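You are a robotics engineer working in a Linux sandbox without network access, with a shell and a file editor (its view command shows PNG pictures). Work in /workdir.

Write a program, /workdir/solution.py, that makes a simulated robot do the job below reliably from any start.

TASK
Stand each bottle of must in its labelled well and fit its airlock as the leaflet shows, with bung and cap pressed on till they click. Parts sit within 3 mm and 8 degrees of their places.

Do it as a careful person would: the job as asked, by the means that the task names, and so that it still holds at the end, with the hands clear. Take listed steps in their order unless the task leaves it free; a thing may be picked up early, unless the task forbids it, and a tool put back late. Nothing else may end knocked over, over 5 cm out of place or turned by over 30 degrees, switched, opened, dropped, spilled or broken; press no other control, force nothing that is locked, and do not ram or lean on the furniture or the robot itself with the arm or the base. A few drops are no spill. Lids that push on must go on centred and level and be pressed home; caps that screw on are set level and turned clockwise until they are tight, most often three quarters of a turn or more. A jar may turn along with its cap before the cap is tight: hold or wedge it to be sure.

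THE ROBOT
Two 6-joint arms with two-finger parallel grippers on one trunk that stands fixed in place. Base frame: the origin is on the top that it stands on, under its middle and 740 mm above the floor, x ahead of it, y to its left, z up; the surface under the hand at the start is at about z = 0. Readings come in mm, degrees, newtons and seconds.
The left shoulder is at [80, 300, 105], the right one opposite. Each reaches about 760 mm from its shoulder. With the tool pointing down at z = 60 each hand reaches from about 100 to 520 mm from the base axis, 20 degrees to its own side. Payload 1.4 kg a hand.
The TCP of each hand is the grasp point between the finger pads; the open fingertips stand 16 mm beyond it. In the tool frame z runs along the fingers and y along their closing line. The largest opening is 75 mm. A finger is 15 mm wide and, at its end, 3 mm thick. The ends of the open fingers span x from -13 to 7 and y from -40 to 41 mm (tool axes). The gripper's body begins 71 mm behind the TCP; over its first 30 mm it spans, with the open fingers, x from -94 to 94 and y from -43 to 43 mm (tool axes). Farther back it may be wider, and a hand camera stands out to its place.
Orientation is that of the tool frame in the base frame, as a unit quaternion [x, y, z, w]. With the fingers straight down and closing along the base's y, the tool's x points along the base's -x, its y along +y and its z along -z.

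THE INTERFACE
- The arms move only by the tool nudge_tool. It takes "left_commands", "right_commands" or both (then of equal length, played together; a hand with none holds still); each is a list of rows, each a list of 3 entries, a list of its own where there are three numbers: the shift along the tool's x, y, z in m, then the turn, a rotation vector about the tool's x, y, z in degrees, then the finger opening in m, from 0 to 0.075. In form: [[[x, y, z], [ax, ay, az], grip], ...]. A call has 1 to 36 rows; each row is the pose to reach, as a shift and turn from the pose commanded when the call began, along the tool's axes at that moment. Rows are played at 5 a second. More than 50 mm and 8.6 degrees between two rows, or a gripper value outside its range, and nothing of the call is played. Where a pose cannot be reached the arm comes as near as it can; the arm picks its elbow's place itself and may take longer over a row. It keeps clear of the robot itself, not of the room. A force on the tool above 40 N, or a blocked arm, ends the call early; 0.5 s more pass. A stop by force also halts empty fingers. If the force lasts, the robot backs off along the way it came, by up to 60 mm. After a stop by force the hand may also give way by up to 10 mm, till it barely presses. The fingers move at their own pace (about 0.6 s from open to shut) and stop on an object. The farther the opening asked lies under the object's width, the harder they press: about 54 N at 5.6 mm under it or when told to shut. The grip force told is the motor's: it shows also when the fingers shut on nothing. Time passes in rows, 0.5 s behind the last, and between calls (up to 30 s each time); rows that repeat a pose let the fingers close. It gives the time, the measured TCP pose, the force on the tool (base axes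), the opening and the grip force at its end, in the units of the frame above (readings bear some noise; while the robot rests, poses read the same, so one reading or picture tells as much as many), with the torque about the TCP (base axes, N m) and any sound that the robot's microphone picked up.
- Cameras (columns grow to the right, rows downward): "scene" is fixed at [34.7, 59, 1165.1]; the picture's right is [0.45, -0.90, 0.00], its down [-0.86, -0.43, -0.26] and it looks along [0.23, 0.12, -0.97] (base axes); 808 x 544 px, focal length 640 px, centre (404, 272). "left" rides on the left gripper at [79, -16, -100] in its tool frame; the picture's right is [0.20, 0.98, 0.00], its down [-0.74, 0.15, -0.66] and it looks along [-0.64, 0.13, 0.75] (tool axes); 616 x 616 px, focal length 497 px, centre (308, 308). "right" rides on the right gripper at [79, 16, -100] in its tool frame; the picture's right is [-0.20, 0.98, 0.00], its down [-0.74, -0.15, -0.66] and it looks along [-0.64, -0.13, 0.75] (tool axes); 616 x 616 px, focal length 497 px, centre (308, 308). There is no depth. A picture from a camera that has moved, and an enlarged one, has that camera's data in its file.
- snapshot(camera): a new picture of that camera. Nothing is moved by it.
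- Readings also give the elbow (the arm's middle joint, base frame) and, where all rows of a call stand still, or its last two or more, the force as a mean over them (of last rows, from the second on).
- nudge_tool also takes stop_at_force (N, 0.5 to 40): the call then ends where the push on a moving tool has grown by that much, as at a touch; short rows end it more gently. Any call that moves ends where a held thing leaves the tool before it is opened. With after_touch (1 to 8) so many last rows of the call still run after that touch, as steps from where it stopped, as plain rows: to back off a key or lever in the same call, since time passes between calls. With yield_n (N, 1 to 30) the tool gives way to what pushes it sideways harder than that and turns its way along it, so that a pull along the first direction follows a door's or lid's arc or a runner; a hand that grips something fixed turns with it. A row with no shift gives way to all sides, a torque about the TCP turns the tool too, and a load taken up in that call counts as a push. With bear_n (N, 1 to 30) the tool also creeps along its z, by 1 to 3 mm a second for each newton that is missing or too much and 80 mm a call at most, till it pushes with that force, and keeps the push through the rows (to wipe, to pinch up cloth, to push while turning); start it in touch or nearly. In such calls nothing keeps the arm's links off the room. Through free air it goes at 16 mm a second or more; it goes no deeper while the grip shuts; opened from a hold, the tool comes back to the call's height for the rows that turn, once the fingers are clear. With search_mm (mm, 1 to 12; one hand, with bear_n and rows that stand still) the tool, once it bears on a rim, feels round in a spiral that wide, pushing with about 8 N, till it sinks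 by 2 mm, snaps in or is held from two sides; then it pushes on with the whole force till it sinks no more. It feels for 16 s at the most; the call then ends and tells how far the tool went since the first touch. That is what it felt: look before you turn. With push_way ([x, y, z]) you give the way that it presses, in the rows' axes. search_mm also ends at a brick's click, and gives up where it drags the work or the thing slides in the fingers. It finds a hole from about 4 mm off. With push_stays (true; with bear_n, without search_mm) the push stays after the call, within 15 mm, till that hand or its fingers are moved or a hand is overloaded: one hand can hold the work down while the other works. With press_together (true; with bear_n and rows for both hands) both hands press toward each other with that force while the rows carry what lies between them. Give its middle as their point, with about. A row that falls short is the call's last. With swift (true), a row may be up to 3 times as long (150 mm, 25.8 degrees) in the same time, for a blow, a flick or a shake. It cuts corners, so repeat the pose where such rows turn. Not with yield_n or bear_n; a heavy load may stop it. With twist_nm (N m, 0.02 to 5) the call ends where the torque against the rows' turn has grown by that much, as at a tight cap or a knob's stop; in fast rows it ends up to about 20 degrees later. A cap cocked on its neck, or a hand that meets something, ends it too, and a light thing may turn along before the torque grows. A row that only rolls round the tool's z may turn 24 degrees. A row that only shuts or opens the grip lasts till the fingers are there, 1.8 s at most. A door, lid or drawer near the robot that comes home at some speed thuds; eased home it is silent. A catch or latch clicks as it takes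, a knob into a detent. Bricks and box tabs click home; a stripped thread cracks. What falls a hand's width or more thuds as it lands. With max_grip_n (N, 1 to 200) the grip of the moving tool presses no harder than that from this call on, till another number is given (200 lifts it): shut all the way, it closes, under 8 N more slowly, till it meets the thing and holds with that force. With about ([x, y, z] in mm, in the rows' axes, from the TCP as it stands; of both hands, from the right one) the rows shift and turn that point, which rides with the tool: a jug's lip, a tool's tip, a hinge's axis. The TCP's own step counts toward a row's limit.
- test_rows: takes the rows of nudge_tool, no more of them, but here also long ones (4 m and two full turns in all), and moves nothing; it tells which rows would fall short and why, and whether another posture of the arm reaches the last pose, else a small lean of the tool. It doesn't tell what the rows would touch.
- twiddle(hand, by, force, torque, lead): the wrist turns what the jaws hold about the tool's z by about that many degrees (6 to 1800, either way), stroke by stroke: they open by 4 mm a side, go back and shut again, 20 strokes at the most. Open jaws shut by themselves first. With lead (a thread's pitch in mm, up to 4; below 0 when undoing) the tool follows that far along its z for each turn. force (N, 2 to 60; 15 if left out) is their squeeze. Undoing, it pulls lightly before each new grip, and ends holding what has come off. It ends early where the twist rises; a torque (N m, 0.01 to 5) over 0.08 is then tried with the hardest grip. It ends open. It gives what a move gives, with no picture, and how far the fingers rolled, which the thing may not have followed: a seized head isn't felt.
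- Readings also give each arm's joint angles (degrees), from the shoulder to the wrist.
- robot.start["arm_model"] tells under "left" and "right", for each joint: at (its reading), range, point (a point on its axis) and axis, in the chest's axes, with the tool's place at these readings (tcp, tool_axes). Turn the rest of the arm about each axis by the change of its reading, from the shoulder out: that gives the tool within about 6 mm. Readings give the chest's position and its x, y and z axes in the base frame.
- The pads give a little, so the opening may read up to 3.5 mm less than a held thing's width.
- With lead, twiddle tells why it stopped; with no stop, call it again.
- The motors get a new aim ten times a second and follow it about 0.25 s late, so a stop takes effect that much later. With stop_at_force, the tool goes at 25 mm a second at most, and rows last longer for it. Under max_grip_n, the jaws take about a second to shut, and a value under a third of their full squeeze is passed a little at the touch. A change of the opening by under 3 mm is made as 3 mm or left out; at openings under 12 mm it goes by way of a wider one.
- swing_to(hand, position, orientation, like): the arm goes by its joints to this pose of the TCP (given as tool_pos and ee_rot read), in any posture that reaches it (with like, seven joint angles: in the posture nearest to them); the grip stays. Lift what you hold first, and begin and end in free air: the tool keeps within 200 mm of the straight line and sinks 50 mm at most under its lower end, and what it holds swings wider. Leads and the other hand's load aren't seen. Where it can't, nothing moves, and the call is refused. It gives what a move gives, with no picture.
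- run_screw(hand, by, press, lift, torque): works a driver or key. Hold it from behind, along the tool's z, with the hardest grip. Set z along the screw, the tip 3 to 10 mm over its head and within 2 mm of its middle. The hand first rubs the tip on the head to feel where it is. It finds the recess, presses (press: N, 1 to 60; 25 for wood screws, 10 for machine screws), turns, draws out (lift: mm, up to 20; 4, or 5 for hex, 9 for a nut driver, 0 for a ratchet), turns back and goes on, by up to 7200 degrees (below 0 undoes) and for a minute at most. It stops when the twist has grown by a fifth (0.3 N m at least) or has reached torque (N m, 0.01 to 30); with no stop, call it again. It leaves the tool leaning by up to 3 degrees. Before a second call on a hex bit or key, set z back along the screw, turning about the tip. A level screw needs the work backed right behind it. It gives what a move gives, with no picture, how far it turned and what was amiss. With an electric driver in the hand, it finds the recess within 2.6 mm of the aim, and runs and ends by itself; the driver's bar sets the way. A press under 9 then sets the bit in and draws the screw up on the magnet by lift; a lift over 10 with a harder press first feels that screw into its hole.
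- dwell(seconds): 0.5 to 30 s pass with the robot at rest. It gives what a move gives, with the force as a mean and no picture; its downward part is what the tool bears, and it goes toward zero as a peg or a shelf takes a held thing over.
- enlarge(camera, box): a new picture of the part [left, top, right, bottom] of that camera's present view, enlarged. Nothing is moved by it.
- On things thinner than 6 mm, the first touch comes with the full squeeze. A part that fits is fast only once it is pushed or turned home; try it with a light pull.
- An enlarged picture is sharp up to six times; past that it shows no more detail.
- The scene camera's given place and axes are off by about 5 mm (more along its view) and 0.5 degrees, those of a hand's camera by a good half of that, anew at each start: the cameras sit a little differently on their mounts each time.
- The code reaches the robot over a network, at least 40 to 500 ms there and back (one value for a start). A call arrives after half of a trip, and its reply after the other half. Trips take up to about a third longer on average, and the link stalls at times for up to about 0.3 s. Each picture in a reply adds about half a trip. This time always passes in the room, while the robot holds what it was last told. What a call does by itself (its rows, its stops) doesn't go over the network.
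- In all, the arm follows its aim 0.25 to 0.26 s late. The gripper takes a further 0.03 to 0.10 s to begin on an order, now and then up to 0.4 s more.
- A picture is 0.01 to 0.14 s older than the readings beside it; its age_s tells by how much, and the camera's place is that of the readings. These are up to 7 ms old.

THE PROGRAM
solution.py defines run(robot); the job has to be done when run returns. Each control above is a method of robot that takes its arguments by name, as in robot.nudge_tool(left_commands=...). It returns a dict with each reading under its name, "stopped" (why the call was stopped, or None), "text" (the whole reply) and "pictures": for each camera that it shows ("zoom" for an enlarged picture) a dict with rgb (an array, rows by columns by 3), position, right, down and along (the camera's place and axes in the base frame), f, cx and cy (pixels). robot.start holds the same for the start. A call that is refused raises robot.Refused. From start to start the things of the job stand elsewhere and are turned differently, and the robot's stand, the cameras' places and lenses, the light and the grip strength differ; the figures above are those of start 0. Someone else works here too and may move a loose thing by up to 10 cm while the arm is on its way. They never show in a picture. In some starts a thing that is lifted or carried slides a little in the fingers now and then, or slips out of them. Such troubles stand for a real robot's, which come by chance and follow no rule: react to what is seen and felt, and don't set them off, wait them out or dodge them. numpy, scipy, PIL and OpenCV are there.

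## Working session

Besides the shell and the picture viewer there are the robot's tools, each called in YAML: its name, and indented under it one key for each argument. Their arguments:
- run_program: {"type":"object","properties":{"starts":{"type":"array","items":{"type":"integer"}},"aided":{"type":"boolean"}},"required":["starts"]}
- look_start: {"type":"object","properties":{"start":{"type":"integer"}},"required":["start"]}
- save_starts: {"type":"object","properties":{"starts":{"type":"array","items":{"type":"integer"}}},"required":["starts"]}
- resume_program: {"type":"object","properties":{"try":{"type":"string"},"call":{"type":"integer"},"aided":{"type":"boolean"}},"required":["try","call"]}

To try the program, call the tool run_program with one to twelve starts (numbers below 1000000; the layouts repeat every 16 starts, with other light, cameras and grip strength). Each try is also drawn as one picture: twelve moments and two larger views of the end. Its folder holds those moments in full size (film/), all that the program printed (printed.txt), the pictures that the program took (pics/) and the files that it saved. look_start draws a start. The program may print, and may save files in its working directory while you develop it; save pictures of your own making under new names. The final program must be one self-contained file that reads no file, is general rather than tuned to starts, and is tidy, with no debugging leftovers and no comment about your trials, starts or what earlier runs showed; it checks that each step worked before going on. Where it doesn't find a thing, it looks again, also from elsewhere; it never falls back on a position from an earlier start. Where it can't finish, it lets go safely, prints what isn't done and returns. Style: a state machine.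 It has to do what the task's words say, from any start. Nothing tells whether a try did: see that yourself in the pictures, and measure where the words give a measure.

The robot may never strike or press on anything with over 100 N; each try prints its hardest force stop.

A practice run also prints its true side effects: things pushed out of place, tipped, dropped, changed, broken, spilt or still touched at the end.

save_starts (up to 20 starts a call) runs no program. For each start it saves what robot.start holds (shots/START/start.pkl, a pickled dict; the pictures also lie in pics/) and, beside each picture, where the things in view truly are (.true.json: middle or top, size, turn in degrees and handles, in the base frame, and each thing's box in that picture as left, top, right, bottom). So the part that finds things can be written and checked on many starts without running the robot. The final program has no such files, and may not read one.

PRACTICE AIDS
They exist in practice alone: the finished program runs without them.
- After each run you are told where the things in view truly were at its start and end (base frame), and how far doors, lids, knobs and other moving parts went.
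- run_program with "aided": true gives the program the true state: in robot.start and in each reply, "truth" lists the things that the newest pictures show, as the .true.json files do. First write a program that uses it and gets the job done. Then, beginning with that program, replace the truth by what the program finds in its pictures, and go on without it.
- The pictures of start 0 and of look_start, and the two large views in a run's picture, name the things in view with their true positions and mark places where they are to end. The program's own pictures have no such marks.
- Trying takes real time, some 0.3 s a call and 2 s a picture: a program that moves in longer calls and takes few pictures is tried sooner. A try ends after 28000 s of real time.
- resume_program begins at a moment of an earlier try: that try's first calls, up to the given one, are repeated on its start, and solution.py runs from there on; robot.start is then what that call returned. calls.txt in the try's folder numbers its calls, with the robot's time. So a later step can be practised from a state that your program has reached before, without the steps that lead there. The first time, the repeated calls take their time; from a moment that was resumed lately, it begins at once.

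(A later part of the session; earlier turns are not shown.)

```bash
cd /workdir; cat src/75_grasp.py src/77_world.py src/78_choose.py
```

```text
# ---------------------------------------------------------------------------------------------
# The pieces, and the ways in which a hand can meet them
# ---------------------------------------------------------------------------------------------

@dataclass(frozen=True, eq=False)
class Piece:
    """How a piece is held and how it sits on what is below it."""
    shape: object
    pad: tuple              # the point of the pads (tool x, z) that holds it
    height: float           # the place on its axis that lies there
    width: float
    squeeze: float          # N
    seat: float             # its foot's height over the bottle's foot
    entry: float            # how far over its seat it first meets the piece below
    clear: float            # how far over its seat it passes everything below
    shown: object           # what shows of it when it is seated
    below: object           # what shows of the piece below
    weight: float = 0.1     # N
    clicks: bool = False
    play: bool = False      # it sits with play, so the hand has to centre it

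    @property
    def opening(self):
        return self.width + 18.0

    def grip(self, tilt):
        """Its pose in tool axes when its axis and the fingers make this angle."""
        rot = tool_rot(0.0, tilt).T
        return Pose(np.array([self.pad[0], 0.0, self.pad[1]]) - self.height * rot[:, 2], rot)


STEPS = ("bottle", "bung", "cup", "bell", "cap")
PIECES = {
    **dict.fromkeys(FLAVOURS, Piece(BOTTLE, (-3, 3), 137, 33, 60, 0, 28, 28, Portion(BOTTLE, 40), HOLDER,
                                    weight=4.5, play=True)),
    "bung": Piece(BUNG, (0, 12), 25.5, 32, 25, 126, 16, 16, Portion(BUNG), BOTTLE, clicks=True),
    "cup": Piece(CUP, (-2, 6), 43, 34, 25, 134, 20, 20, Portion(CUP, 20), BUNG),
    "bell": Piece(BELL, (0, 12), 29.5, 19, 20, 168.3, 30, 30, Portion(BELL, 20), Portion(CUP, 20), play=True),
    "cap": Piece(CAP, (-1, 9), 16.5, 41, 25, 182, 8, 20, Portion(CAP), Portion(CUP, 20, 10), clicks=True),
}
TILTS = np.arange(-56, 148, 7)
SPINS = np.arange(-180.0, 180.0, 7.5)
STAND_OFF, CLOSE_OFF, RETREAT, LEEWAY = 80.0, 45.0, 38.0, 20.0


def piece_of(thing):
    """An upside-down piece has to be held farther from its top."""
    piece = PIECES[thing.name]
    return replace(piece, height=min(piece.height, piece.shape.top - 11)) if thing.upside_down else piece


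def pick_moves(stand_off):
    """The tool's ways from a stance: (up, back along the fingers, gap needed there)."""
    return (0, 0, 2), (0, 30, 4), (0.5 * stand_off + 5, 0, 4), (0, stand_off, 0.15 * stand_off)


def fit_moves(piece):
    return (0, 0, 3), (0, RETREAT, 4), (piece.clear + 5, 0, 4), (piece.clear + LEEWAY, 0, 10)


def backed(tool, distance):
    return tool.shifted(-distance * tool.axis)


@dataclass
class Stance:
    """The tool's pose when a hand holds a piece at some place, the piece's pose in it, how awkward that is,
    and how far there is room for the hand above and behind it."""
    hand: str
    tilt: float
    grip: Pose
    tool: Pose
    cost: float
    above: float
    behind: float


def stances(room, piece, part, moves, failed, tilts=TILTS, spins=SPINS):
    """The best stance for each tilt at which the hand can meet a piece, by (hand, tilt).
    Those like the stances that have failed cost more."""
    hand, moves = room.hand, np.array(moves, float)
    grips = [piece.grip(tilt).inverse() for tilt in tilts]
    spun = part.rot @ about(2, spins)
    pos = np.vstack([part.pos + spun @ grip.pos for grip in grips])
    rot = np.vstack([spun @ grip.rot for grip in grips])
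    shifts = moves[:, 0, None, None] * UP - moves[:, 1, None, None] * rot[..., 2]
    q = inverse(hand, pos + shifts, np.broadcast_to(rot, shifts.shape + (3,)))
    slack, wrist = room.arm.slack(q), room.arm.wrist_room(q).min(0)
    fine = (slack[0] > 1.5) & (slack.min(0) > -2.5) & (wrist > 34) & (abs(rot[:, 2, 1]) < 0.15) & (rot[:, 2, 2] < 0.2)
    if not fine.any():
        return {}
    q, pos, rot, tilt = q[:, fine], pos[fine], rot[fine], np.repeat(tilts, len(spins))[fine]
    slack, wrist = slack.min(0)[fine], wrist[fine]
    spare = (room.gap(q, hand_balls(hand, piece.opening), low=True) - moves[:, 2:]).min(0)
    eyes = (pos + shifts[[0, -1]][:, fine]) + rot @ hand_balls(hand, 0)[-1, :3]
    heights = np.linspace(max(piece.height - 45, 4), piece.shape.top, 3)
    hidden = 1 - room.open_to(eyes[..., None, :], part.along(heights[:, None])).mean((0, 2))
    cost = ((np.maximum(16 - spare, 0) / 5) ** 2 + (np.maximum(16 - slack, 0) / 6) ** 2 + 8 * hidden
            + (np.maximum(90 - wrist, 0) / 25) ** 2 + 15 * ((slack < 1.5) | (wrist < 48))
            + ((q[0, :, 4] - 90) / 35) ** 2 + (q[0, :, 5] / 70) ** 2 + (rot[:, 2, 1] / 0.1) ** 2)
    for stance in failed:
        if stance.hand == hand and norm(stance.tool.pos - part.along(piece.height)) < 30:
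            cost += 3.0 + 12.0 * (rot[:, :, 2] @ stance.tool.axis > np.cos(np.radians(16)))
    found = {}
    for k in np.argsort(-cost):
        if spare[k] > 0:
            found[hand, tilt[k]] = Stance(hand, tilt[k], piece.grip(tilt[k]), Pose(pos[k], rot[k]), cost[k],
                                          *moves[:, :2].max(0))
    return found


# ---------------------------------------------------------------------------------------------
# The map of the table
# ---------------------------------------------------------------------------------------------

TABLE = lattice(range(30, 720, 3), range(-780, 880, 3), [0])
CELLS = spaced(TABLE, 30) + 20 * UP


def within_reach(hand):
    """For each cell, how well this hand could work there, from 0 to 1."""
    reach = norm(CELLS - arm_root(hand))
    return (CELLS[:, 0] > 50) * (reach > 140) * np.clip((720 - reach) / 200, 0, 1)


def near(places, distance):
    """Which cells lie within this distance of any of the places."""
    return (norm((CELLS[:, None] - np.reshape(places, (-1, 3)))[..., :2]) < distance).any(1)


def cells_shown(view):
    return view.covers(CELLS) & view.shows(view.project(CELLS[:, None] + arc(20, 0, count=6))).all(1)


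def parking_places(arm, eye, aside, above):
    """Joint angles that hold an arm so far to its own side and its hand so high, and the cells that each hides from eye."""
    q = np.array(list(itertools.product(range(-50, 51, 25), range(-60, 1, 15), range(35, 136, 25),
                                        range(-70, 51, 30), REST[4:5], REST[5:])), float)
    centres, radii = body_balls(arm.hand, q, hand_balls(arm.hand, WIDE_OPEN)[::3])
    x, y, z = centres[..., 0], centres[..., 1] * SIDE[arm.hand], centres[..., 2]
    fine = ((x - radii > -300) & (x + radii < 480) & (y - radii > aside) & (y + radii < 415)).all(1)
    fine &= ((z - radii)[:, :16] > above).all(1) & arm.usable(q, 6.0) & (q[:, 1:4].sum(1) > 15)
    offsets = centres[fine] - eye
    along = offsets @ unit(CELLS - eye).T
    return q[fine], (norm(offsets)[..., None] ** 2 - along ** 2 < (radii[:, None] + 15) ** 2).any(1)


def hulls_of(things):
    return [cloud for thing in things for cloud in thing.hulls()]


def grounded(view, thing):
    """A thing found in a view, set square on the table where its line of sight meets it."""
    pose = view.eye @ thing.pose
    pivot = pose.along(thing.shape.pivot)
    if pose.axis[2] < UPRIGHT:
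        rest = resting(thing.shape, pose.axis)
    else:
        rest = Pose(np.zeros(3), about(2, heading(pose.rot[:, 0])))
    ray, centre = pivot - view.eye.pos, rest.along(thing.shape.pivot)
    shift = pivot + (centre[2] - pivot[2]) / min(ray[2], -0.2 * norm(ray)) * ray - centre
    return replace(thing, pose=rest.shifted(shift * [1, 1, 0]), blur=view.blur(pivot), overhead=not view.close)


def same(thing, other):
    gate = 6 + 1.5 * np.hypot(thing.blur, other.blur)
    return (thing.stray or thing.lying == other.lying) and any(
        norm(pose.along(thing.shape.top / 2) - other.middle) < gate for pose in look_alikes(thing.shape, thing.pose))


def combined(new, old):
    """One thing from two sightings of it; the sharper one tells its place."""
    sharper = new if new.blur <= old.blur else old
    return replace(sharper, quality=max(new.quality, old.quality), overhead=new.overhead or old.overhead)


class World:
    """What stands where: the holder with what is built in its wells, and everything else.
    interest: for each cell, how likely it is to hide something; fallen: the names of pieces that may lie anyhow."""

    def __init__(self, leaflet=None):
        self.leaflet, self.holder = leaflet, None
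        self.others, self.taken = [], []
        self.wells = {}
        self.built = dict.fromkeys(FLAVOURS, 0)
        self.misses, self.fallen = [], set()
        self.interest = np.maximum(*map(within_reach, SIDE))

    @contextmanager
    def grown(self, flavours, height):
        """Within this block these stacks count as built up to so many pieces."""
        built = self.built
        self.built = {**built, **dict.fromkeys(flavours, height)}
        try:
            yield
        finally:
            self.built = built

    def name(self, flavour, step):
        return STEPS[step] if step else flavour

    def seat(self, flavour, step):
        height = WELL_FLOOR + PIECES[self.name(flavour, step)].seat
        return Pose(self.holder.pose.apply([self.wells[flavour], 0, height]))

    def support(self, flavour, step):
        """The thing on which the piece of this step sits."""
        step -= 1 + (STEPS[step] == "cap")
        return self.holder if step < 0 else Thing(self.name(flavour, step), self.seat(flavour, step))

    def standing_on(self, flavour, step):
        """What already stands on that thing."""
        return self.stack(flavour)[3:] if step else self.stacks()

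    def stack(self, flavour):
        return [Thing(self.name(flavour, step), self.seat(flavour, step)) for step in range(self.built[flavour])]

    def stacks(self, without=None):
        return [thing for flavour in FLAVOURS if flavour != without for thing in self.stack(flavour)]

    def things(self, without=None):
        """Everything but one loose thing, or but the stack of one flavour."""
        return [thing for thing in [self.leaflet, self.holder, *self.others, *self.stacks(without)]
                if thing not in (None, without)]

    def loose(self, *names):
        return [thing for thing in self.others if thing.name in names]

    def likeliest(self, name):
        return sorted(self.loose(name), key=self.trust, reverse=True)[:self.expected(name)]

    def expected(self, name):
        """How many things of this name should lie about."""
        return KINDS[name].count - sum(thing.name == name for thing in self.stacks())

    def missing(self):
        """The names of the things that are not all known for sure."""
        names = [name for name in PIECES if sum(self.trust(thing) > 0.3 for thing in self.loose(name)) < self.expected(name)]
        return names if self.holder is not None and self.holder.quality > 0.55 else names + ["holder"]

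    def doubtful(self):
        """The things that may be among the missing ones."""
        missing = self.missing()
        return [thing for thing in self.things() if thing.name in missing and (thing is self.holder or self.trust(thing) <= 0.3)]

    def sides(self):
        """The range of y that is known to be free of walls."""
        things = [thing for thing in self.loose(*PIECES) + self.taken if thing.quality > 0.4]
        ends = [thing.middle[1] + way * (45 if thing.stray else 130) for thing in things for way in (-1, 1)]
        return min([-430.0] + ends), max([430.0] + ends)

    def trust(self, thing):
        """Things that a hand has looked for in vain count less."""
        return thing.quality * 0.6 ** sum(name == thing.name and norm(place - thing.middle) < 20
                                          for name, place in self.misses)

    def take(self, thing):
        self.others.remove(thing)
        self.taken.append(thing)

    def lose(self, thing):
        """Strikes out a thing that a hand has not found in its place."""
        self.others.remove(thing)
        self.misses.append((thing.name, thing.middle))
        self.interest[near(thing.middle, 130)] = 3.0

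    def hide_fixed(self, view, above=0.0):
        """Masks what has been built, and the leaflet, which shows pictures of the pieces, above a share of its height."""
        if self.leaflet is not None:
            view.hide([self.leaflet.pose.apply(easel_face((-210, 210), (above, 1)))], 6)
        view.hide(hulls_of(self.stacks()), 8)

    def undisturbed(self, view, thing):
        """Whether a sighting is of a thing that cannot have fallen."""
        return thing.name not in self.fallen or any(same(replace(thing, blur=view.blur(thing.middle)), old)
                                                    for old in self.loose(thing.name) if not old.stray)

    def strays(self, view, known):
        """The fallen pieces that a view shows besides the known things."""
        found = []
        for name in filter(self.expected, self.fallen & set(BODY_COLOURS)):
            with view.masking():
                self.hide_fixed(view, 0.0 if name == "cup" else 0.18)
                view.hide(hulls_of([thing for thing in known if thing.quality > 0.5] + self.loose(*FLAVOURS)), 2)
                found += detect_strays(view, name)
        return found

    def spot(self, view):
        """Notes with a view the things that it shows, in its camera's axes."""
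        places = TABLE[view.covers(TABLE + 20 * UP)]
        with view.masking():
            self.hide_fixed(view)
            holders = detect(view, [KINDS["holder"]], places, 0.25)[:1]
            with view.masking():
                view.hide(hulls_of(holders + [self.holder] * bool(self.wells)))
                racks = detect(view, [KINDS["rack"]], places, 0.2)
            bottles = detect(view, [KINDS[name] for name in FLAVOURS if self.expected(name)], places, 0.15)
            with view.masking():
                view.hide(hulls_of(bottles), 2)
                parts = detect(view, [kind for kind in PART_KINDS if self.expected(kind.name)], places, 0.25)
            for thing in holders + bottles + parts if view.close else ():
                thing.pose = locate(view, thing.shape, thing.pose, 6.0, 3.0).pose
        parts = [thing for thing in parts if self.undisturbed(view, thing)]
        parts += self.strays(view, parts)
        view.found = [replace(thing, pose=view.eye.inverse() @ thing.pose) for thing in racks + holders + bottles + parts]
        view.maps.clear()

    def merge(self, view):
        """Keeps the likeliest of the things that a view shows and of those known before."""
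        found = [grounded(view, thing) for thing in view.found]
        for thing in found:
            if thing.name == "holder":
                self.merge_holder(thing)
        with view.masking():
            self.hide_fixed(view)
            for name in ("rack", *PIECES):
                things = [thing for thing in found if thing.name == name]
                for old in self.loose(name):
                    twin = next((thing for thing in things if same(thing, old)), None)
                    if twin is not None:
                        things.remove(twin)
                    elif name in PIECES and (view.close or old.overhead) and self.in_plain_sight(view, old):
                        old.quality *= 0.5
                    self.others[self.others.index(old)] = old if twin is None else combined(twin, old)
                ranked = sorted(self.loose(name) + things, key=self.trust, reverse=True)
                self.others = [thing for thing in self.others if thing.name != name]
                self.others += [thing for rank, thing in enumerate(ranked) if self.trust(thing)
                                > (0.15 if rank < self.expected(name) else 0.45 if name in PIECES else 1.0)]
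            view.hide(hulls_of(self.loose(*FLAVOURS)))
            self.interest[cells_shown(view)] *= 0.25 if view.close else np.clip(view.blur(CELLS.mean(0)) / 25, 0.1, 0.7)
            self.interest[view.covers(CELLS)] *= 0.4 if view.close else 1.0

    def in_plain_sight(self, view, thing):
        points = np.vstack(thing.hulls())
        nearer = [other for other in self.things(thing) if other.shape in (BOTTLE, HOLDER)
                  and norm(other.middle - view.eye.pos) < norm(thing.middle - view.eye.pos)]
        with view.masking():
            view.hide(hulls_of(nearer), 2)
            return (view.covers(points) & view.shows(view.project(points))).mean() > 0.95

    def merge_holder(self, new):
        """The holder is taken to be elsewhere only if it shows there well, or better than before."""
        old = self.holder or new
        if new.pose.rot[:, 0] @ old.pose.rot[:, 0] < 0:
            new.pose = new.pose @ Pose(np.zeros(3), about(2, 180.0))
        if same(new, old) and angle_between(new.pose.rot[:, 0], old.pose.rot[:, 0]) < 6:
            self.holder = combined(new, old)
        elif new.quality > min(old.quality, 0.55):
            self.holder = new

    def review(self, view):
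        self.spot(view)
        self.merge(view)

    def read_wells(self, view):
        """Learns which must belongs in which well, if enough of the labels show."""
        with view.masking():
            view.hide(hulls_of(self.loose(*PIECES)), 4)
            result = locate(view, HOLDER, self.holder.pose, 14.0, 2.0)
            wells = read_labels(view, result.pose) if result.support > 0.6 else {}
        if len(wells) >= (2 if view.close and self.holder.quality > 0.55 else 3):
            spare = iter(well for well in WELLS if well not in wells.values())
            self.wells = {flavour: wells[flavour] if flavour in wells else next(spare) for flavour in FLAVOURS}
            self.holder.quality = max(self.holder.quality, 0.7)


# ---------------------------------------------------------------------------------------------
# Choosing the next move
# ---------------------------------------------------------------------------------------------

RELAY_COST = 14.0


@dataclass
class Move:
    """A thing goes from one stance to another: onto the stack of a flavour, or to a spot on the table."""
    thing: Thing
    pick: Stance
    put: Stance
    goal: Pose
    flavour: str
    cost: float


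def least_cost(ways):
    return min([stance.cost for stance in ways.values()], default=99.0)


def cheapest(moves):
    return min(moves, key=lambda move: move.cost, default=None)


class Planner:
    def __init__(self, world, hands):
        self.world, self.hands = world, hands
        self.tried = []

    def room(self, side, without=None, other=None, wary=False):
        """other: balls that stand for the other arm; by default it is taken as it is."""
        other = self.hands[OTHER[side]].body() if other is None else other
        return Room(self.hands[side].arm, self.world.things(without), other, self.world.sides(), wary)

    def free_room(self, side, without=None, wary=False):
        """The room for an arm once the other is parked."""
        return self.room(side, without, arm_balls(OTHER[side], self.hands[OTHER[side]].parking, 3), wary)

    def lookouts(self, stance, flavour):
        """Joint angles from which the other hand can watch a bottle go into its well, best first."""
        side, seat = OTHER[stance.hand], self.world.seat(flavour, 0)
        tools = stance.tool, stance.tool.shifted(50 * UP), backed(stance.tool, RETREAT)
        room = self.room(side, other=np.vstack([arm_balls(stance.hand, inverse(stance.hand, tool.pos, tool.rot), 3)
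                                                for tool in tools]))
        points = np.vstack([seat.apply(np.vstack([arc(38, 34, count=8), arc(25, 75, count=4), arc(25, 125, count=4)])),
                            self.world.holder.pose.apply(lattice((-140, -48, 48, 140), (-46, 46), [44]))])
        return viewpoints(room, self.hands[side].camera, points, (25, 55))

    def ways(self, piece, pose, without, moves, **options):
        """The stances of both hands at a place."""
        found = {}
        for side in SIDE:
            found.update(stances(self.free_room(side, without), piece, pose, moves, self.tried, **options))
        return found

    def picks(self, thing):
        """The stances in which a thing can be taken; where they are all poor, also those with little room."""
        piece = piece_of(thing)
        found = self.ways(piece, thing.pose, thing, pick_moves(STAND_OFF))
        if least_cost(found) > RELAY_COST:
            for key, stance in self.ways(piece, thing.pose, thing, pick_moves(CLOSE_OFF)).items():
                stance.cost += 6.0
                found[key] = min(found.get(key, stance), stance, key=lambda option: option.cost)
        return found

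    def seatings(self, flavour, step):
        piece = PIECES[self.world.name(flavour, step)]
        found = self.ways(piece, self.world.seat(flavour, step), flavour, fit_moves(piece),
                          tilts=TILTS[(TILTS > 10) & (TILTS < 96)])
        for stance in found.values():
            stance.cost += min(((stance.tilt - 32) / 12) ** 2, 25.0 if piece.clicks else 6.0)
        for side in SIDE if step == 0 else ():
            own = sorted((stance for stance in found.values() if stance.hand == side), key=lambda stance: stance.cost)
            rating = max([rating for rating, _ in self.lookouts(own[0], flavour)] if own else [], default=0.0)
            for stance in own:
                stance.cost += 50.0 * max(0.55 - rating, 0.0)
        return found

    def urgent_first(self, flavours, step):
        """The stacks in the order of how much harder they get once the others have grown."""
        losses = {}
        for flavour in flavours:
            now = least_cost(self.seatings(flavour, step))
            with self.world.grown(set(flavours) - {flavour}, step + 1):
                losses[flavour] = least_cost(self.seatings(flavour, step)) - now + 0.1 * now
        return sorted(flavours, key=losses.get, reverse=True)

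    def spots(self, thing):
        """Free places on the table, well apart, those that both arms reach easily first."""
        low, high = self.world.sides()
        places = lattice(range(130, 560, 20), np.arange(low + 130, high - 129, 20), [15])
        space = np.min([self.free_room(side, thing).distances(places).min(1) for side in SIDE], 0)
        reaches = np.array([norm(places - arm_root(side)) for side in SIDE])
        cost = (np.maximum(110 - space, 0) + 0.5 * np.maximum(reaches.max(0) - 440, 0)
                + np.maximum(260 - reaches.min(0), 0))
        cost[space < thing.shape.radius + 30] = np.inf
        chosen = []
        while len(chosen) < 10 and np.isfinite(cost.min()):
            chosen.append(places[cost.argmin()] * [1, 1, 0])
            cost[norm(places - places[cost.argmin()]) < 75] = np.inf
        return chosen

    def relays(self, thing):
        """The poses in which a thing could be set down and taken anew, each with its stances.
        A cup is safer lying than standing on its stem; an upside-down piece is first laid on its side."""
        piece, rests, found = piece_of(thing), [Pose(np.zeros(3))], []
        if thing.shape is CUP or thing.upside_down:
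            rests += [resting(thing.shape, level(yaw)) for yaw in range(0, 360, 45)]
        for spot, rest in itertools.product(self.spots(thing), rests):
            ways = self.ways(piece, rest.shifted(spot), thing, pick_moves(STAND_OFF), spins=SPINS[::2])
            for stance in ways.values():
                stance.cost += 6.0 * (thing.shape is CUP and rest is rests[0])
            found.append((rest.shifted(spot), ways))
        return found

    def best_move(self, thing, picks, flavour, seatings, step):
        """The direct move of a thing, or None."""
        goal = self.world.seat(flavour, step)
        return cheapest(Move(thing, picks[key], seatings[key], goal, flavour, picks[key].cost + seatings[key].cost)
                        for key in picks if key in seatings and not thing.upside_down)

    def relayed_move(self, thing, picks, seatings):
        """The first move of the best way by one or more spots on the table, or None."""
        relays = [(pose, ways) for pose, ways in self.relays(thing) if ways]
        remaining, moves = {key: stance.cost for key, stance in seatings.items()}, []
        for _ in range(3):
            onward = [min([ways[key].cost + remaining[key] for key in ways if key in remaining], default=np.inf)
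                      for _, ways in relays]
            for (pose, ways), rest in zip(relays, onward):
                for key, put in ways.items():
                    cost = put.cost + RELAY_COST + rest
                    remaining[key] = min(remaining.get(key, np.inf), cost)
                    if key in picks and np.isfinite(cost):
                        moves.append(Move(thing, picks[key], put, pose, None, picks[key].cost + cost))
        return cheapest(moves)

    def laying(self, thing, picks):
        """The best move of a thing to a spot on the table from one of these stances, or None."""
        return cheapest(Move(thing, picks[key], ways[key], pose, None, picks[key].cost + ways[key].cost)
                        for pose, ways in self.relays(thing) for key in picks if key in ways)

    def timely_move(self):
        """A move that brings a piece in before the stacks bar the way to it, or None."""
        for step, name in list(enumerate(STEPS))[1:]:
            for thing in self.world.likeliest(name):
                picks = self.picks(thing)
                with self.world.grown(FLAVOURS, step):
                    later = least_cost(self.picks(thing))
                    move = self.laying(thing, picks) if later > least_cost(picks) + RELAY_COST else None
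                if move is not None and move.cost + RELAY_COST < later:
                    return move
        return None

    def choose(self, flavours, step):
        """The next move towards giving these stacks the piece of this step, or None."""
        move = None if self.world.stacks() else self.timely_move()
        if move is not None:
            return move
        for flavour in self.urgent_first(flavours, step):
            name, seatings = self.world.name(flavour, step), self.seatings(flavour, step)
            picks = {thing: self.picks(thing) for thing in self.world.likeliest(name)}
            moves = [self.best_move(thing, picks[thing], flavour, seatings, step) for thing in picks]
            if seatings and not any(move and move.cost < RELAY_COST for move in moves):
                moves += [self.relayed_move(thing, picks[thing], seatings) for thing in picks if picks[thing]]
            if any(moves):
                return min(filter(None, moves), key=lambda move: move.cost + 4 * (1 - self.world.trust(move.thing)))
        return None
```

```bash
cd /workdir; cat src/80_hand.py
```

```text
# ---------------------------------------------------------------------------------------------
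# A hand that steers by its camera
# ---------------------------------------------------------------------------------------------

FULL_GRIP, HARDEST_PUSH = 60.0, 42.0


def surroundings(shape, pose, margin):
    """Points that frame a shape with some room round it."""
    cloud = pose.apply(np.vstack(shape.hulls()))
    return np.vstack([cloud + margin * way for way in np.vstack([np.eye(3), -np.eye(3)])])


def carried_to(tool, held, goal):
    """The tool pose nearest in turn to tool that puts a held thing (in tool axes) on goal's axis and foot."""
    rot = aligning((tool @ held).axis, goal.axis) @ tool.rot
    return Pose(goal.pos - rot @ held.pos, rot)


def squared(pose):
    """The same turned solid, with its y as near the tool's y as can be."""
    x = unit(np.cross([0, 1, 0], pose.axis))
    return Pose(pose.pos, np.column_stack([x, np.cross(pose.axis, x), pose.axis]))


def plain(result, shape):
    """Whether enough of a fitted outline lies on edges."""
    return result.support >= (0.4 if shape.top == BOTTLE.top else 0.55)


def sure(result, shape, what):
    if not plain(result, shape):
        raise Setback(f"{what} is not to be seen where it should be")
    return result.pose


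def sought(view, shape, pose, spread, lean):
    return locate(view, shape, pose, spread, 3.0) if spread > 10 else track(view, shape, pose, spread, lean)


class Site:
    """The thing below a seat, with its pose as the hand that works there finds it."""

    def __init__(self, hand, below, seat, standing, around):
        """below, seat, the things standing on below and those around it are as on the map."""
        self.hand, self.name, self.shape = hand, below.name, hand.piece.below
        self.pose, self.seat = below.pose, below.pose.local(seat.pos)
        self.cover = [below.pose.local(cloud) for cloud in hulls_of(standing)]
        self.around = [cloud - below.pose.pos for cloud in hulls_of(around)]
        self.eye = None

    def over(self, gap):
        return Pose(self.pose.apply(self.seat + gap * UP), self.pose.rot)

    def frame(self, pose, margin):
        if self.shape is HOLDER:
            return surroundings(HOLDER, pose, margin)
        return pose.apply(np.vstack([arc(22 + margin, self.shape.top + z) for z in (margin, -40)]))

    def mask_nearer(self, view):
        way = unit((view.eye.pos - self.pose.pos) * [1, 1, 0])
        view.hide([self.pose.pos + cloud for cloud in self.around if cloud.mean(0) @ way > 40], 2.0)

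    def find_below(self, view, pose, spread, covered):
        """covered: the piece may hide too much of the thing below, which then is taken to have stayed."""
        view.hide([pose.apply(cloud) for cloud in self.cover], 3.0)
        result = sought(view, self.shape, pose, spread, 1.0)
        return pose if covered and not plain(result, self.shape) else sure(result, self.shape, f"the {self.name} below")

    def sight(self, name, shape, pose, spread, covered=False):
        """Finds a piece near pose and the thing below in one picture; returns the piece's pose."""
        view = self.hand.camera.look(np.vstack([surroundings(shape, pose, 8), self.frame(self.pose, spread + 3)]))
        self.mask_nearer(view)
        pose = sure(track(view, shape, pose, 3.5, 2.0), shape, f"the {name}")
        view.hide([pose.apply(cloud) for cloud in shape.hulls()], 0.7)
        self.pose = self.find_below(view, self.pose, spread, covered)
        self.eye = self.pose.local(view.eye.pos) - self.seat
        return pose

    def miss(self, pose, height):
        """How far a point on a piece's axis is from its place, and the line of sight to it."""
        return self.over(height).local(pose.along(height)), unit(self.eye - height * UP)

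    def beside(self, pose):
        """How far off the middle a bottle rests; its known height makes up for the camera's poor sense of distance."""
        miss, ray = self.miss(pose, 40.0)
        return (miss - np.clip(miss[2], -3, 3) / ray[2] * ray) * [1, 1, 0]


class WatchedSite(Site):
    """A site that the load hides from its own hand, so that the other hand looks on."""

    def __init__(self, hand, below, seat, standing, watcher):
        super().__init__(hand, below, seat, standing, [])
        self.watcher, self.seen = watcher, below.pose

    def sight(self, name, shape, pose, spread, covered=False):
        link = self.seen @ self.pose.inverse()
        seen = link @ pose
        view = self.watcher.camera.look(np.vstack([surroundings(shape, seen, spread), self.frame(self.seen, spread)]))
        balls = arm_balls(self.hand.side, self.hand.arm.joints)
        view.hide_balls(np.column_stack([link.apply(balls[:, :3]), balls[:, 3]]), 0)
        seen = sure(sought(view, shape, seen, spread, 1.0), shape, f"the {name}")
        view.hide([seen.apply(cloud) for cloud in shape.hulls()], 1.5)
        for margin in (spread, 2.0)[spread < 10:]:
            with view.masking():
                self.seen = self.find_below(view, self.seen, margin, covered)
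        self.pose = self.seen.turned(aligning(seen.axis, pose.axis), seen.pos).shifted(pose.pos - seen.pos)
        self.eye = self.seen.local(view.eye.pos) - self.seat
        return pose


class Hand:
    """load: the thing in its fingers, in tool axes."""

    def __init__(self, link, side):
        self.side = side
        self.arm = Arm(link, side)
        self.camera = HandCamera(self.arm)
        self.parking = REST
        self.load = None

    @property
    def piece(self):
        return PIECES[self.load.name]

    def balls(self):
        balls = hand_balls(self.side, max(self.arm.opening, self.arm.grip))
        return balls if self.load is None else np.vstack([balls, balls_of(self.load.shape, self.load.pose)])

    def body(self, every=3):
        """Balls that cover the arm and its load; every thins the hand's out."""
        balls = [arm_balls(self.side, self.arm.joints, every)]
        if self.load is not None:
            balls.append(balls_of(self.load.shape, self.arm.pose @ self.load.pose))
        return np.vstack(balls)

    def travel(self, room, goal):
        """Goes through free air to joint angles."""
        if np.isnan(goal).any():
            raise Setback(f"the {self.side} arm cannot reach there")
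        if abs(goal - self.arm.joints).max() < 1.5:
            return
        full = self.load is not None and self.load.shape is BOTTLE
        for widest, widening in TRANSIT_GAPS:
            corners = route(room, self.arm.joints, goal, self.balls(), self.load.pose.axis if full else None, widest, widening)
            if corners is not None:
                return self.arm.follow(timed(corners, (4.0 if full else 6.0) * min(widest / 24, 1.0)))
        raise NoWay(f"no free way for the {self.side} arm")

    def reachable(self, tool, centre):
        """The tool's pose, pitched a little about centre if a joint would otherwise pass its limit."""
        options = [tool.turned(turn(angle * tool.rot[:, 1]), centre) for angle in (0, 1.5, -1.5, 3, -3, 5, -5, 7, -7)]
        return next((option for option in options if self.arm.slack(self.arm.solve(option)) > 0.5), tool)

    def steer(self, tool, point, step, free=True):
        """Goes to a pose, with most care for one point (in tool axes)."""
        goal = tool.apply(point)
        tool = self.reachable(tool, goal)
        if norm(self.arm.pose.apply(point) - goal) > 4.0 or self.arm.pose.apart(tool)[1] > 2.0:
            self.arm.glide(tool, step, free)
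        self.arm.trim(point, goal, free)
        if free and norm(self.arm.pose.apply(point) - goal) > 10.0:
            raise Setback(f"the {self.side} hand does not get where it is sent")

    def withdraw(self, distance):
        """Draws the fingers back along their length."""
        goal = backed(self.arm.pose, distance)
        self.arm.glide(self.reachable(goal, goal.pos))

    def rise(self, shift, free=True):
        """Returns how far the hand has stayed behind."""
        goal = self.arm.pose.shifted(shift)
        self.arm.glide(self.reachable(goal, goal.pos), free=free)
        return norm(goal.pos - self.arm.pose.pos)

    # -- Taking a thing

    def find(self, thing):
        """The pose of a thing of the map, as this hand finds it."""
        if thing.stray:
            found = tumbled(self.camera.look(surroundings(thing.shape, thing.pose, 30)), thing.name, thing.middle)
            if found.quality < 0.45:
                raise Setback(f"the {thing.name} is not to be seen where it should be")
            return found.pose
        view = self.camera.look()
        result = max((locate(view, thing.shape, guess, 14 + thing.blur, 8 if thing.lying else 3)
                      for guess in look_alikes(thing.shape, thing.pose)), key=support)
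        pose = sure(result, thing.shape, f"the {thing.name}")
        if thing.shape is BOTTLE and not could_hold(view, pose, thing.name):
            raise Setback(f"that bottle does not hold the {thing.name} must")
        return pose

    def straddle(self, name, shape, pose, grip):
        """Brings the open fingers round a piece, of which shape shows; returns its pose."""
        piece, start = PIECES[name], self.arm.pose
        for distance, tolerance in ((30, 5.0), (0, 1.8)):
            for _ in range(4):
                goal = backed(carried_to(start, grip, pose), distance)
                pad = grip.along(piece.height)
                self.steer(goal, pad, 12.0)
                view = self.camera.look(surroundings(shape, pose, 10))
                pose = sure(track(view, shape, pose), shape, f"the {name}")
                miss = self.arm.pose.local(pose.along(piece.height)) - pad - distance * UP
                if norm(miss) < tolerance:
                    break
        return pose

    def shut(self, name, pose):
        """Shuts the fingers on the piece at pose."""
        piece = PIECES[name]
        self.arm.set_grip(0.0, max_grip_n=piece.squeeze)
        self.arm.hold(4)
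        held = self.arm.pose.inverse() @ pose
        self.arm.lever = held.along(piece.height) * [1, 0, 1]
        self.load = Thing(name, squared(held.shifted(self.arm.lever - held.along(piece.height))))
        if not self.holds():
            raise Setback(f"the fingers have not got the {name}")

    def holds(self):
        return self.load is not None and 0.55 * self.piece.width < self.arm.opening < self.piece.width + 5

    def lift(self, height):
        pose = self.arm.pose @ self.load.pose
        goal = self.arm.pose.shifted(height * (pose.axis if pose.axis[2] > 0.98 else UP))
        if self.load.shape is BOTTLE:
            self.bear(self.piece.weight)
        self.arm.glide(self.reachable(goal, goal.pos))
        self.see_load()

    def outline(self):
        """The shape of the load; the rubber bung gives in the grip."""
        if not self.holds():
            raise Setback(f"the {self.load.name} has left the fingers")
        share = min((self.arm.opening + 1) / self.piece.width, 1.0)
        return Squeezed(BUNG, share) if self.load.shape is BUNG else self.load.shape

    def see_load(self):
        """Measures how the load lies in the fingers."""
        shape, pose = self.outline(), self.arm.pose @ self.load.pose
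        view = self.camera.look(surroundings(shape, pose, 8))
        pose = sure(track(view, shape, pose, 3.5, 2.0), shape, f"the {self.load.name} in the hand")
        self.load.pose = squared(self.arm.pose.inverse() @ pose)

    # -- Putting it in its place

    def measure(self, site, spread=4.0, inserted=False):
        """Where the load's foot is, from its seat."""
        shape = self.outline()
        shape = self.piece.shown if inserted and shape is self.load.shape else shape
        pose = site.sight(self.load.name, shape, self.arm.pose @ self.load.pose, spread, inserted)
        self.load.pose = squared(self.arm.pose.inverse() @ pose)
        return site.over(0).local(pose.pos)

    def depth(self, site):
        """How far the load has to rise to be well clear of its site."""
        return self.piece.clear + 15 - site.over(0).local((self.arm.pose @ self.load.pose).pos)[2]

    def lower(self, goal):
        """Takes the load to where it may touch something."""
        self.arm.glide(self.reachable(carried_to(self.arm.pose, self.load.pose, goal), goal.pos), 6.0, free=False)

    def hover(self, site, gap, tolerance, tries=5, inserted=False):
        """Centres the load over its seat; returns how far it is still off."""
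        for _ in range(tries):
            self.steer(carried_to(self.arm.pose, self.load.pose, site.over(gap)), self.load.pose.pos, 8.0, not inserted)
            miss = self.measure(site, inserted=inserted) - gap * UP
            if norm(miss[:2]) < tolerance and abs(miss[2]) < tolerance + 1.5:
                break
        return norm(miss[:2])

    def push(self, site, force):
        self.arm.bear(self.seated, force * site.pose.axis)

    def aim_at_seat(self, site):
        seat = site.over(0)
        self.seated = self.arm.solve(self.reachable(carried_to(self.arm.pose, self.load.pose, seat), seat.pos))

    def enter(self, site):
        """Dips the load a little way past the rim below; tells whether it went in."""
        piece = self.piece
        if self.hover(site, piece.entry + 3, 1.2 if piece.play else 0.8) > 2.5:
            raise Setback(f"the {self.load.name} will not stay over its seat")
        dipped = carried_to(self.arm.pose, self.load.pose, site.over(max(piece.entry - 9, 2)))
        self.steer(dipped, self.load.pose.pos, 6.0, False)
        return self.measure(site, inserted=True)[2] < piece.entry - 3

    def insert(self, site):
        """Lowers the load into its seat, as far as it goes without force."""
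        piece = self.piece
        self.hover(site, piece.clear + 8, 4.0)
        if not any(self.enter(site) for _ in range(4)):
            raise Setback(f"the {self.load.name} stays on the rim")
        gap = 4.0 * piece.play
        self.aim_at_seat(site)
        self.lower(site.over(gap))
        if not piece.play:
            self.push(site, 8.0 if piece.clicks else 5.0)
        if self.measure(site, 6.0, inserted=True)[2] > gap + (5.0 if piece.play or piece.clicks else 2.5):
            raise Setback(f"the {self.load.name} has not gone in")

    def centre(self, site):
        """Centres a load that sits with play. A bottle is set down; a bell drops the last bit."""
        if self.load.shape is not BOTTLE:
            self.hover(site, 2.5, 0.7, 4, inserted=True)
            return
        aside = np.zeros(3)
        for _ in range(4):
            goal = site.over(0).shifted(site.pose.rot @ aside)
            self.steer(carried_to(self.arm.pose, self.load.pose, goal.shifted(4 * goal.axis)), self.load.pose.pos, 6.0, False)
            self.lower(goal.shifted(-4 * goal.axis))
            self.measure(site, inserted=True)
            beside = site.beside(self.arm.pose @ self.load.pose)
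            if norm(beside) < 1.0:
                break
            aside -= 0.85 * beside
        self.bear(0.0)

    def bear(self, weight):
        """Takes so much weight over from the table or the seat."""
        self.arm.carry(weight)
        self.arm.bear(self.arm.joints)

    def press(self, site, clicks):
        """Pushes ever harder until there is a click beyond the count of clicks, then eases off."""
        self.arm.set_grip(0.0, max_grip_n=FULL_GRIP)
        for force in np.arange(15.0, HARDEST_PUSH + 1, 3.0):
            if self.arm.link.clicks == clicks:
                self.arm.stroke(self.seated, site.pose.axis, force)
        self.push(site, 1.0)

    def set_down(self, goal):
        """Lowers the load on to the table at goal; returns the pose in which it has come to rest."""
        self.see_load()
        self.steer(carried_to(self.arm.pose, self.load.pose, goal.shifted(12 * UP)), self.load.pose.pos, 8.0)
        for depth in range(-2, 20, 4):
            self.lower(goal.shifted(-depth * UP))
            if (self.arm.pose @ self.load.pose).pos[2] - goal.pos[2] > 4.0 - depth:
                break
        self.bear(0.0)
        return self.arm.pose @ self.load.pose

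    def let_go(self):
        opening = self.piece.opening if self.load else max(self.arm.grip, self.arm.opening)
        self.load = None
        self.arm.carry(0.0)
        self.arm.set_grip(opening, max_grip_n=200)
        self.arm.hold(2)

    def inspect(self, name, site):
        """The pose of a piece that should sit on a site, and whether it sits there well."""
        piece = PIECES[name]
        pose = site.sight(name, piece.shown, site.over(0), 5.0)
        miss, ray = site.miss(pose, piece.shown.above)
        slack = 2.5 * (piece.shape is BOTTLE)
        return pose, (norm(np.cross(miss, ray)) < 2.0 + slack and abs(miss @ ray) < 7.0 + slack
                      and angle_between(pose.axis, site.pose.axis) < 6.0)
```

```bash
cd /workdir; cat src/90_job.py
```

```text
# ---------------------------------------------------------------------------------------------
# The job, as a state machine: each state does one step, checks it and returns the next state
# ---------------------------------------------------------------------------------------------

class Job:
    PATIENCE = 10

    def __init__(self, robot):
        self.link = Link(robot)
        self.hands = {side: Hand(self.link, side) for side in SIDE}
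        self.scene = SceneCamera(self.link)
        self.planner = Planner(World(), self.hands)
        self.overhead = camera_pose(robot.start["pictures"]["scene"]).pos
        self.hand = self.hands["left"]
        self.move = self.site = None
        self.views, self.flaws = [], []
        self.setbacks = self.searches = self.attempts = self.clicks = 0

    def run(self):
        state = self.prepare
        while state is not None:
            try:
                state = state()
            except Setback as setback:
                print(f"Setback in {state.__name__}: {setback}")
                self.setbacks += 1
                state = self.remedy(state)

    def remedy(self, state):
        """The state that follows a setback in a state."""
        if state in (self.finish, self.give_up):
            return self.report
        if self.setbacks > 2 * self.PATIENCE:
            return self.give_up
        if state == self.press:
            return self.release
        if state == self.release:
            return self.release if self.hand.load else self.verify
        if state == self.verify and self.hand.load is None:
            return self.look_again
        return self.lift_clear if self.hand.holds() and self.move.thing not in self.world.others else self.back_off

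    @property
    def world(self):
        return self.planner.world

    @property
    def step(self):
        return min(self.world.built.values())

    @property
    def wary(self):
        return not self.world.wells

    @property
    def clicked(self):
        """Whether the piece that is being moved has clicked home."""
        return PIECES[self.move.thing.name].clicks and self.link.clicks > self.clicks

    def travel(self, hand, joints, wary=False):
        hand.travel(self.planner.room(hand.side, wary=wary), joints)

    def park(self, hand):
        self.travel(hand, hand.parking, self.wary)

    def use(self, side):
        """Makes way for a hand."""
        self.park(self.hands[OTHER[side]])
        self.hand = self.hands[side]

    def open_parking(self, side, aside=180.0, above=430.0):
        """The parking place that leaves most of what is of interest in the scene camera's sight."""
        joints, hidden = parking_places(self.hands[side].arm, self.overhead, aside, above)
        return joints[(hidden @ self.world.interest + 0.002 * abs(joints - REST).sum(1)).argmin()]

    def look(self, camera):
        """A camera's whole view, with the robot masked."""
        view = camera.survey()
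        view.hide_balls(MAST[:2], 10)
        for side, hand in self.hands.items():
            view.hide_balls(np.vstack([base_balls(side)] + [hand.body(1)] * (camera is not hand.camera)), 12)
        return view

    def look_down(self):
        """The scene camera's view, with the arms moved aside."""
        for side in (self.hand.side, OTHER[self.hand.side]):
            self.travel(self.hands[side], self.open_parking(side, 90.0, 290.0), self.wary)
        return self.look(self.scene)

    def look_from(self, sides, points, rises, rank=0, wary=True, **aim):
        """A view of points by one of these hands, the best or one further down the ranks; None if there is none."""
        options = [(rating, side, q) for side in sides for rating, q in
                   viewpoints(self.planner.free_room(side, wary=wary), self.hands[side].camera, points, rises, **aim)[:12]]
        options = sorted((option for option in options if option[0] > 0.0), key=lambda option: -option[0])
        for _, side, q in options[3 * rank:][:3]:
            self.use(side)
            self.hand.arm.grip = WIDE_OPEN
            try:
                self.travel(self.hand, q, wary)
            except NoWay:
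                continue
            return self.look(self.hand.camera)
        return None

    def look_over(self, sides, weights):
        """A hand's view of as much of the table as it can take in, going by the weights of its cells."""
        wanted = weights > 0.02 * weights.max()
        return self.look_from(sides, CELLS[wanted], (42, 90), weights=weights[wanted])

    # -- Getting to know the table

    def prepare(self):
        """Raises the hands off the table and checks their cameras."""
        for side, hand in self.hands.items():
            start, pitch = hand.arm.pose, links(side, hand.arm.joints)[2][1][:, 1]
            raised = start.turned(turn(-45 * pitch), start.pos).shifted(170 * UP)
            hand.arm.play([start.shifted(20 * UP)] + [raised] * 4)
            hand.camera.calibrate()
            hand.parking = self.open_parking(side)
            self.park(hand)
            if hand.camera.support < 0.9:
                hand.camera.calibrate()
        return self.survey

    def survey(self):
        """Maps the table roughly from above, with the arms moved aside in turn."""
        for _ in range(2):
            self.views.append(self.look_down())
            self.world.leaflet = find_leaflet(self.views)
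            self.world.review(self.views[-1])
            if not self.world.missing():
                break
        return self.explore

    def explore(self):
        """Has each hand look over its part of the table until it has seen enough things to be calibrated by."""
        for side in SIDE:
            weights = within_reach(side) * (0.3 + self.world.interest + near([thing.middle for thing in self.world.things()], 50))
            found = 0
            for count in range(9):
                view = self.look_over([side], weights)
                if view is None:
                    break
                self.world.spot(view)
                self.views.append(view)
                weights[cells_shown(view)] *= 0.2
                found += sum(thing.quality > 0.4 for thing in view.found)
                if count >= 4 and found >= 12:
                    break
        return self.calibrate

    def calibrate(self):
        """Finds the errors of the arms' readings and of the scene camera, then draws the map anew."""
        cameras = [self.scene] + [hand.camera for hand in self.hands.values()]
        adjust(cameras, self.views)
        self.planner.world = World(find_leaflet(self.views))
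        for view in self.views:
            self.world.spot(view)
        adjust(cameras, self.views)
        for view in self.views:
            self.world.merge(view)
        for view in self.views[::-1]:
            if self.world.holder is not None and not self.world.wells:
                self.world.read_wells(view)
        self.views.clear()
        for side, hand in self.hands.items():
            hand.parking = self.open_parking(side)
        self.park(self.hand)
        return self.choose

    def search(self):
        """Looks for what is missing, by the hands and from above, first where it is likeliest to be."""
        world, checked = self.world, []
        world.interest **= 0.4
        for count in range(14):
            for thing in world.doubtful():
                if all(norm(thing.middle - place) > 40 for place in checked):
                    checked.append(thing.middle)
                    world.interest[near(thing.middle, thing.shape.radius + 35)] += 10.0
            view = self.look_down() if count % 5 == 2 else self.look_over(SIDE, world.interest)
            if view is not None:
                world.review(view)
            if not self.lacking():
                break
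            if count == 6:
                world.fallen.update(self.needed() & set(world.missing()))
        self.park(self.hand)
        return self.choose

    def read_wells(self):
        """Reads the holder's labels, which are on one of its long sides."""
        nearer = np.sign(self.world.holder.pose.local(np.zeros(3))[1])
        for rank, side in itertools.product(range(4), (nearer, -nearer)):
            holder = self.world.holder.pose
            dots = holder.apply(np.vstack([label(well, side)[0][::4] for well in WELLS]))
            facing = side * holder.rot[:, 1]
            view = self.look_from(SIDE, dots + 12 * facing, (28, 72), rank, wary=rank < 1, facing=facing)
            if view is not None:
                self.world.review(view)
                self.world.read_wells(view)
            if self.world.wells:
                self.park(self.hand)
                return self.choose
        raise Setback("the labels cannot be read")

    def needed(self):
        return {self.world.name(flavour, self.step) for flavour in FLAVOURS}

    def lacking(self):
        """Whether the holder or a piece that this step needs is not on the map."""
        return any(name in {"holder", *self.needed()} for name in self.world.missing())

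    def choose(self):
        if self.step == len(STEPS) or self.setbacks > self.PATIENCE:
            return self.finish
        self.world.review(self.look(self.scene))
        if self.lacking() and self.searches < 2:
            self.searches += 1
            return self.search
        if self.world.holder is not None and not self.world.wells:
            return self.read_wells
        waiting = [flavour for flavour in FLAVOURS if self.world.built[flavour] == self.step]
        self.move = self.planner.choose(waiting, self.step) if self.world.wells else None
        if self.move is None:
            self.world.interest[near([thing.middle for thing in self.world.loose(*self.needed())], 130)] += 3.0
            self.setbacks += 3
            return self.search
        self.attempts = 0
        return self.fetch

    # -- Moving one piece

    def fetch(self):
        """Takes the chosen thing and lifts it."""
        thing, stance = self.move.thing, self.move.pick
        self.use(stance.hand)
        hand, self.site = self.hand, None
        self.planner.tried.append(stance)
        hand.arm.grip = PIECES[thing.name].opening
        tool = backed(stance.tool, stance.behind)
        self.travel(hand, hand.arm.solve(hand.reachable(tool, tool.pos)))
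        try:
            pose = hand.find(thing)
        except Setback:
            self.world.lose(thing)
            self.world.review(self.look(hand.camera))
            raise
        if angle_between(pose.axis, thing.pose.axis) > (15 if thing.stray else 90):
            thing.pose = resting(thing.shape, pose.axis).shifted(pose.along(thing.shape.top / 2) * [1, 1, 0])
            thing.blur = 2.0
            self.planner.tried.pop()
            raise Setback(f"the {thing.name} lies otherwise than it seemed")
        hand.shut(thing.name, hand.straddle(thing.name, thing.shape, pose, stance.grip))
        self.world.take(thing)
        hand.lift(stance.above)
        self.planner.tried.pop()
        self.clicks = self.link.clicks
        return self.carry if self.move.flavour else self.lay_down

    def carry(self):
        """Carries the load to just above its seat and finds what it is to sit on."""
        hand, flavour, step = self.hand, self.move.flavour, self.step
        seat, below = self.world.seat(flavour, step), self.world.support(flavour, step)
        stance = self.planner.seatings(flavour, step).get((hand.side, self.move.put.tilt), self.move.put)
        above = seat.shifted((hand.piece.clear + LEEWAY) * UP)
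        self.use(hand.side)
        self.travel(hand, hand.arm.solve(hand.reachable(carried_to(stance.tool, hand.load.pose, above), above.pos)))
        standing = self.world.standing_on(flavour, step)
        if below is self.world.holder and self.post_watcher(self.planner.lookouts(stance, flavour)):
            self.site = WatchedSite(hand, below, seat, standing, self.hands[OTHER[hand.side]])
        else:
            self.site = Site(hand, below, seat, standing, self.world.stacks(flavour) if step else [])
        hand.measure(self.site, 22.0)
        return self.insert

    def post_watcher(self, lookouts):
        """Sends the other hand to one of these lookouts, a different one at each attempt; tells whether it got there."""
        for _, joints in lookouts[3 * self.attempts % max(len(lookouts), 1):][:12:2]:
            try:
                self.travel(self.hands[OTHER[self.hand.side]], joints)
                return True
            except NoWay:
                continue
        return False

    def insert(self):
        self.hand.insert(self.site)
        return self.seating(self.hand.piece)

    def seating(self, piece):
        return self.press if piece.clicks else self.centre if piece.play else self.release

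    def centre(self):
        self.hand.centre(self.site)
        return self.release

    def press(self):
        self.hand.press(self.site, self.clicks)
        return self.release

    def release(self):
        if not self.hand.piece.play and not self.hand.piece.clicks:
            self.hand.push(self.site, 1.0)
        self.hand.let_go()
        self.hand.withdraw(RETREAT)
        return self.verify

    def verify(self):
        """Checks that the piece sits well and has clicked if it should; if not, takes hold of it again."""
        hand, name, flavour = self.hand, self.move.thing.name, self.move.flavour
        piece = PIECES[name]
        self.attempts += 1
        pose, well_seated = hand.inspect(name, self.site)
        if self.clicked if piece.clicks else well_seated:
            return self.note
        if self.attempts >= 4:
            self.flaws.append(f"the {STEPS[self.step]} of the {flavour} must is not quite home")
            return self.note
        hand.shut(name, hand.straddle(name, piece.shown, pose, self.move.put.grip))
        hand.arm.carry(piece.weight)
        if hand.measure(self.site, inserted=True)[2] > 5:
            return self.lift_clear
        hand.aim_at_seat(self.site)
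        return self.seating(piece) if piece.clicks or piece.play else self.insert

    def look_again(self):
        """Checks from farther back a piece that went into its seat but could not be made out there."""
        if self.attempts < 3 and not self.clicked:
            self.hand.withdraw(20.0)
            return self.verify
        if not self.clicked:
            self.flaws.append(f"the {STEPS[self.step]} of the {self.move.flavour} must could not be checked")
        return self.note

    def note(self):
        """Enters the piece as fitted."""
        self.world.built[self.move.flavour] += 1
        self.setbacks = self.searches = 0
        self.use(self.hand.side)
        return self.choose

    def lay_down(self):
        """Puts the load on a free spot of the table, from where it can be taken in a better way."""
        hand, goal = self.hand, self.move.goal
        name = hand.load.name
        tool = carried_to(self.move.put.tool, hand.load.pose, goal.shifted(45 * UP))
        self.travel(hand, hand.arm.solve(hand.reachable(tool, tool.pos)))
        pose = hand.set_down(goal)
        hand.let_go()
        self.world.others.append(Thing(name, goal.shifted((pose.pos - goal.pos) * [1, 1, 0]), 1.0, 2.0))
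        hand.withdraw(STAND_OFF)
        self.setbacks += 1
        return self.choose

    # -- Setbacks and the end

    def lift_clear(self):
        """Raises the load off its seat, unless it turns out to be fast there; then tries again or lays it down."""
        hand, site = self.hand, self.site
        hand.bear(hand.piece.weight)
        if site is not None and hand.depth(site) > 5:
            hand.rise(8 * UP * (not self.clicked), free=False)
            if self.clicked or (hand.rise(hand.depth(site) * UP, free=False) > 14 and not hand.piece.play):
                hand.aim_at_seat(site)
                return self.seating(hand.piece)
        elif site is None and hand.arm.pose.pos[2] < 200:
            with suppress(Setback):
                hand.rise(30 * UP)
        self.site = None
        self.use(hand.side)
        self.world.review(self.look(self.scene))
        self.attempts += 1
        if self.move.flavour and self.attempts < 4 and self.setbacks <= self.PATIENCE:
            return self.carry
        self.planner.tried.append(self.move.put)
        self.move = self.planner.laying(self.move.thing, {(hand.side, self.move.pick.tilt): self.move.pick}) or self.move
        return self.carry if self.move.flavour else self.lay_down

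    def back_off(self):
        """Frees the hand and takes it out of the way."""
        hand = self.hand
        if hand.load is not None:
            self.world.fallen.add(hand.load.name)
            self.world.interest[near(hand.arm.pose.pos, 220)] = 3.0
        hand.let_go()
        if self.planner.room(hand.side).gap(hand.arm.joints, hand.balls()) < 10:
            hand.withdraw(RETREAT)
        try:
            self.park(hand)
        except NoWay:
            hand.withdraw(RETREAT)
            raise
        return self.choose

    def give_up(self):
        """Lowers what is still in the hand until something bears it, and lets go."""
        hand = self.hand
        while hand.holds() and hand.rise(-12 * UP, free=False) < 7:
            continue
        hand.bear(0.0)
        hand.let_go()
        hand.withdraw(RETREAT)
        return self.finish

    def finish(self):
        for hand in (self.hand, self.hands[OTHER[self.hand.side]]):
            self.park(hand)
        return self.report

    def report(self):
        undone = [f"the {flavour} must lacks: {', '.join(('place in its well',) + STEPS[1:] if not built else STEPS[built:])}"
                  for flavour, built in self.world.built.items() if built < len(STEPS)]
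        print("Not done: " + "; ".join(undone + self.flaws) if undone or self.flaws else "All three airlocks are fitted.")


def run(robot):
    Job(robot).run()
```

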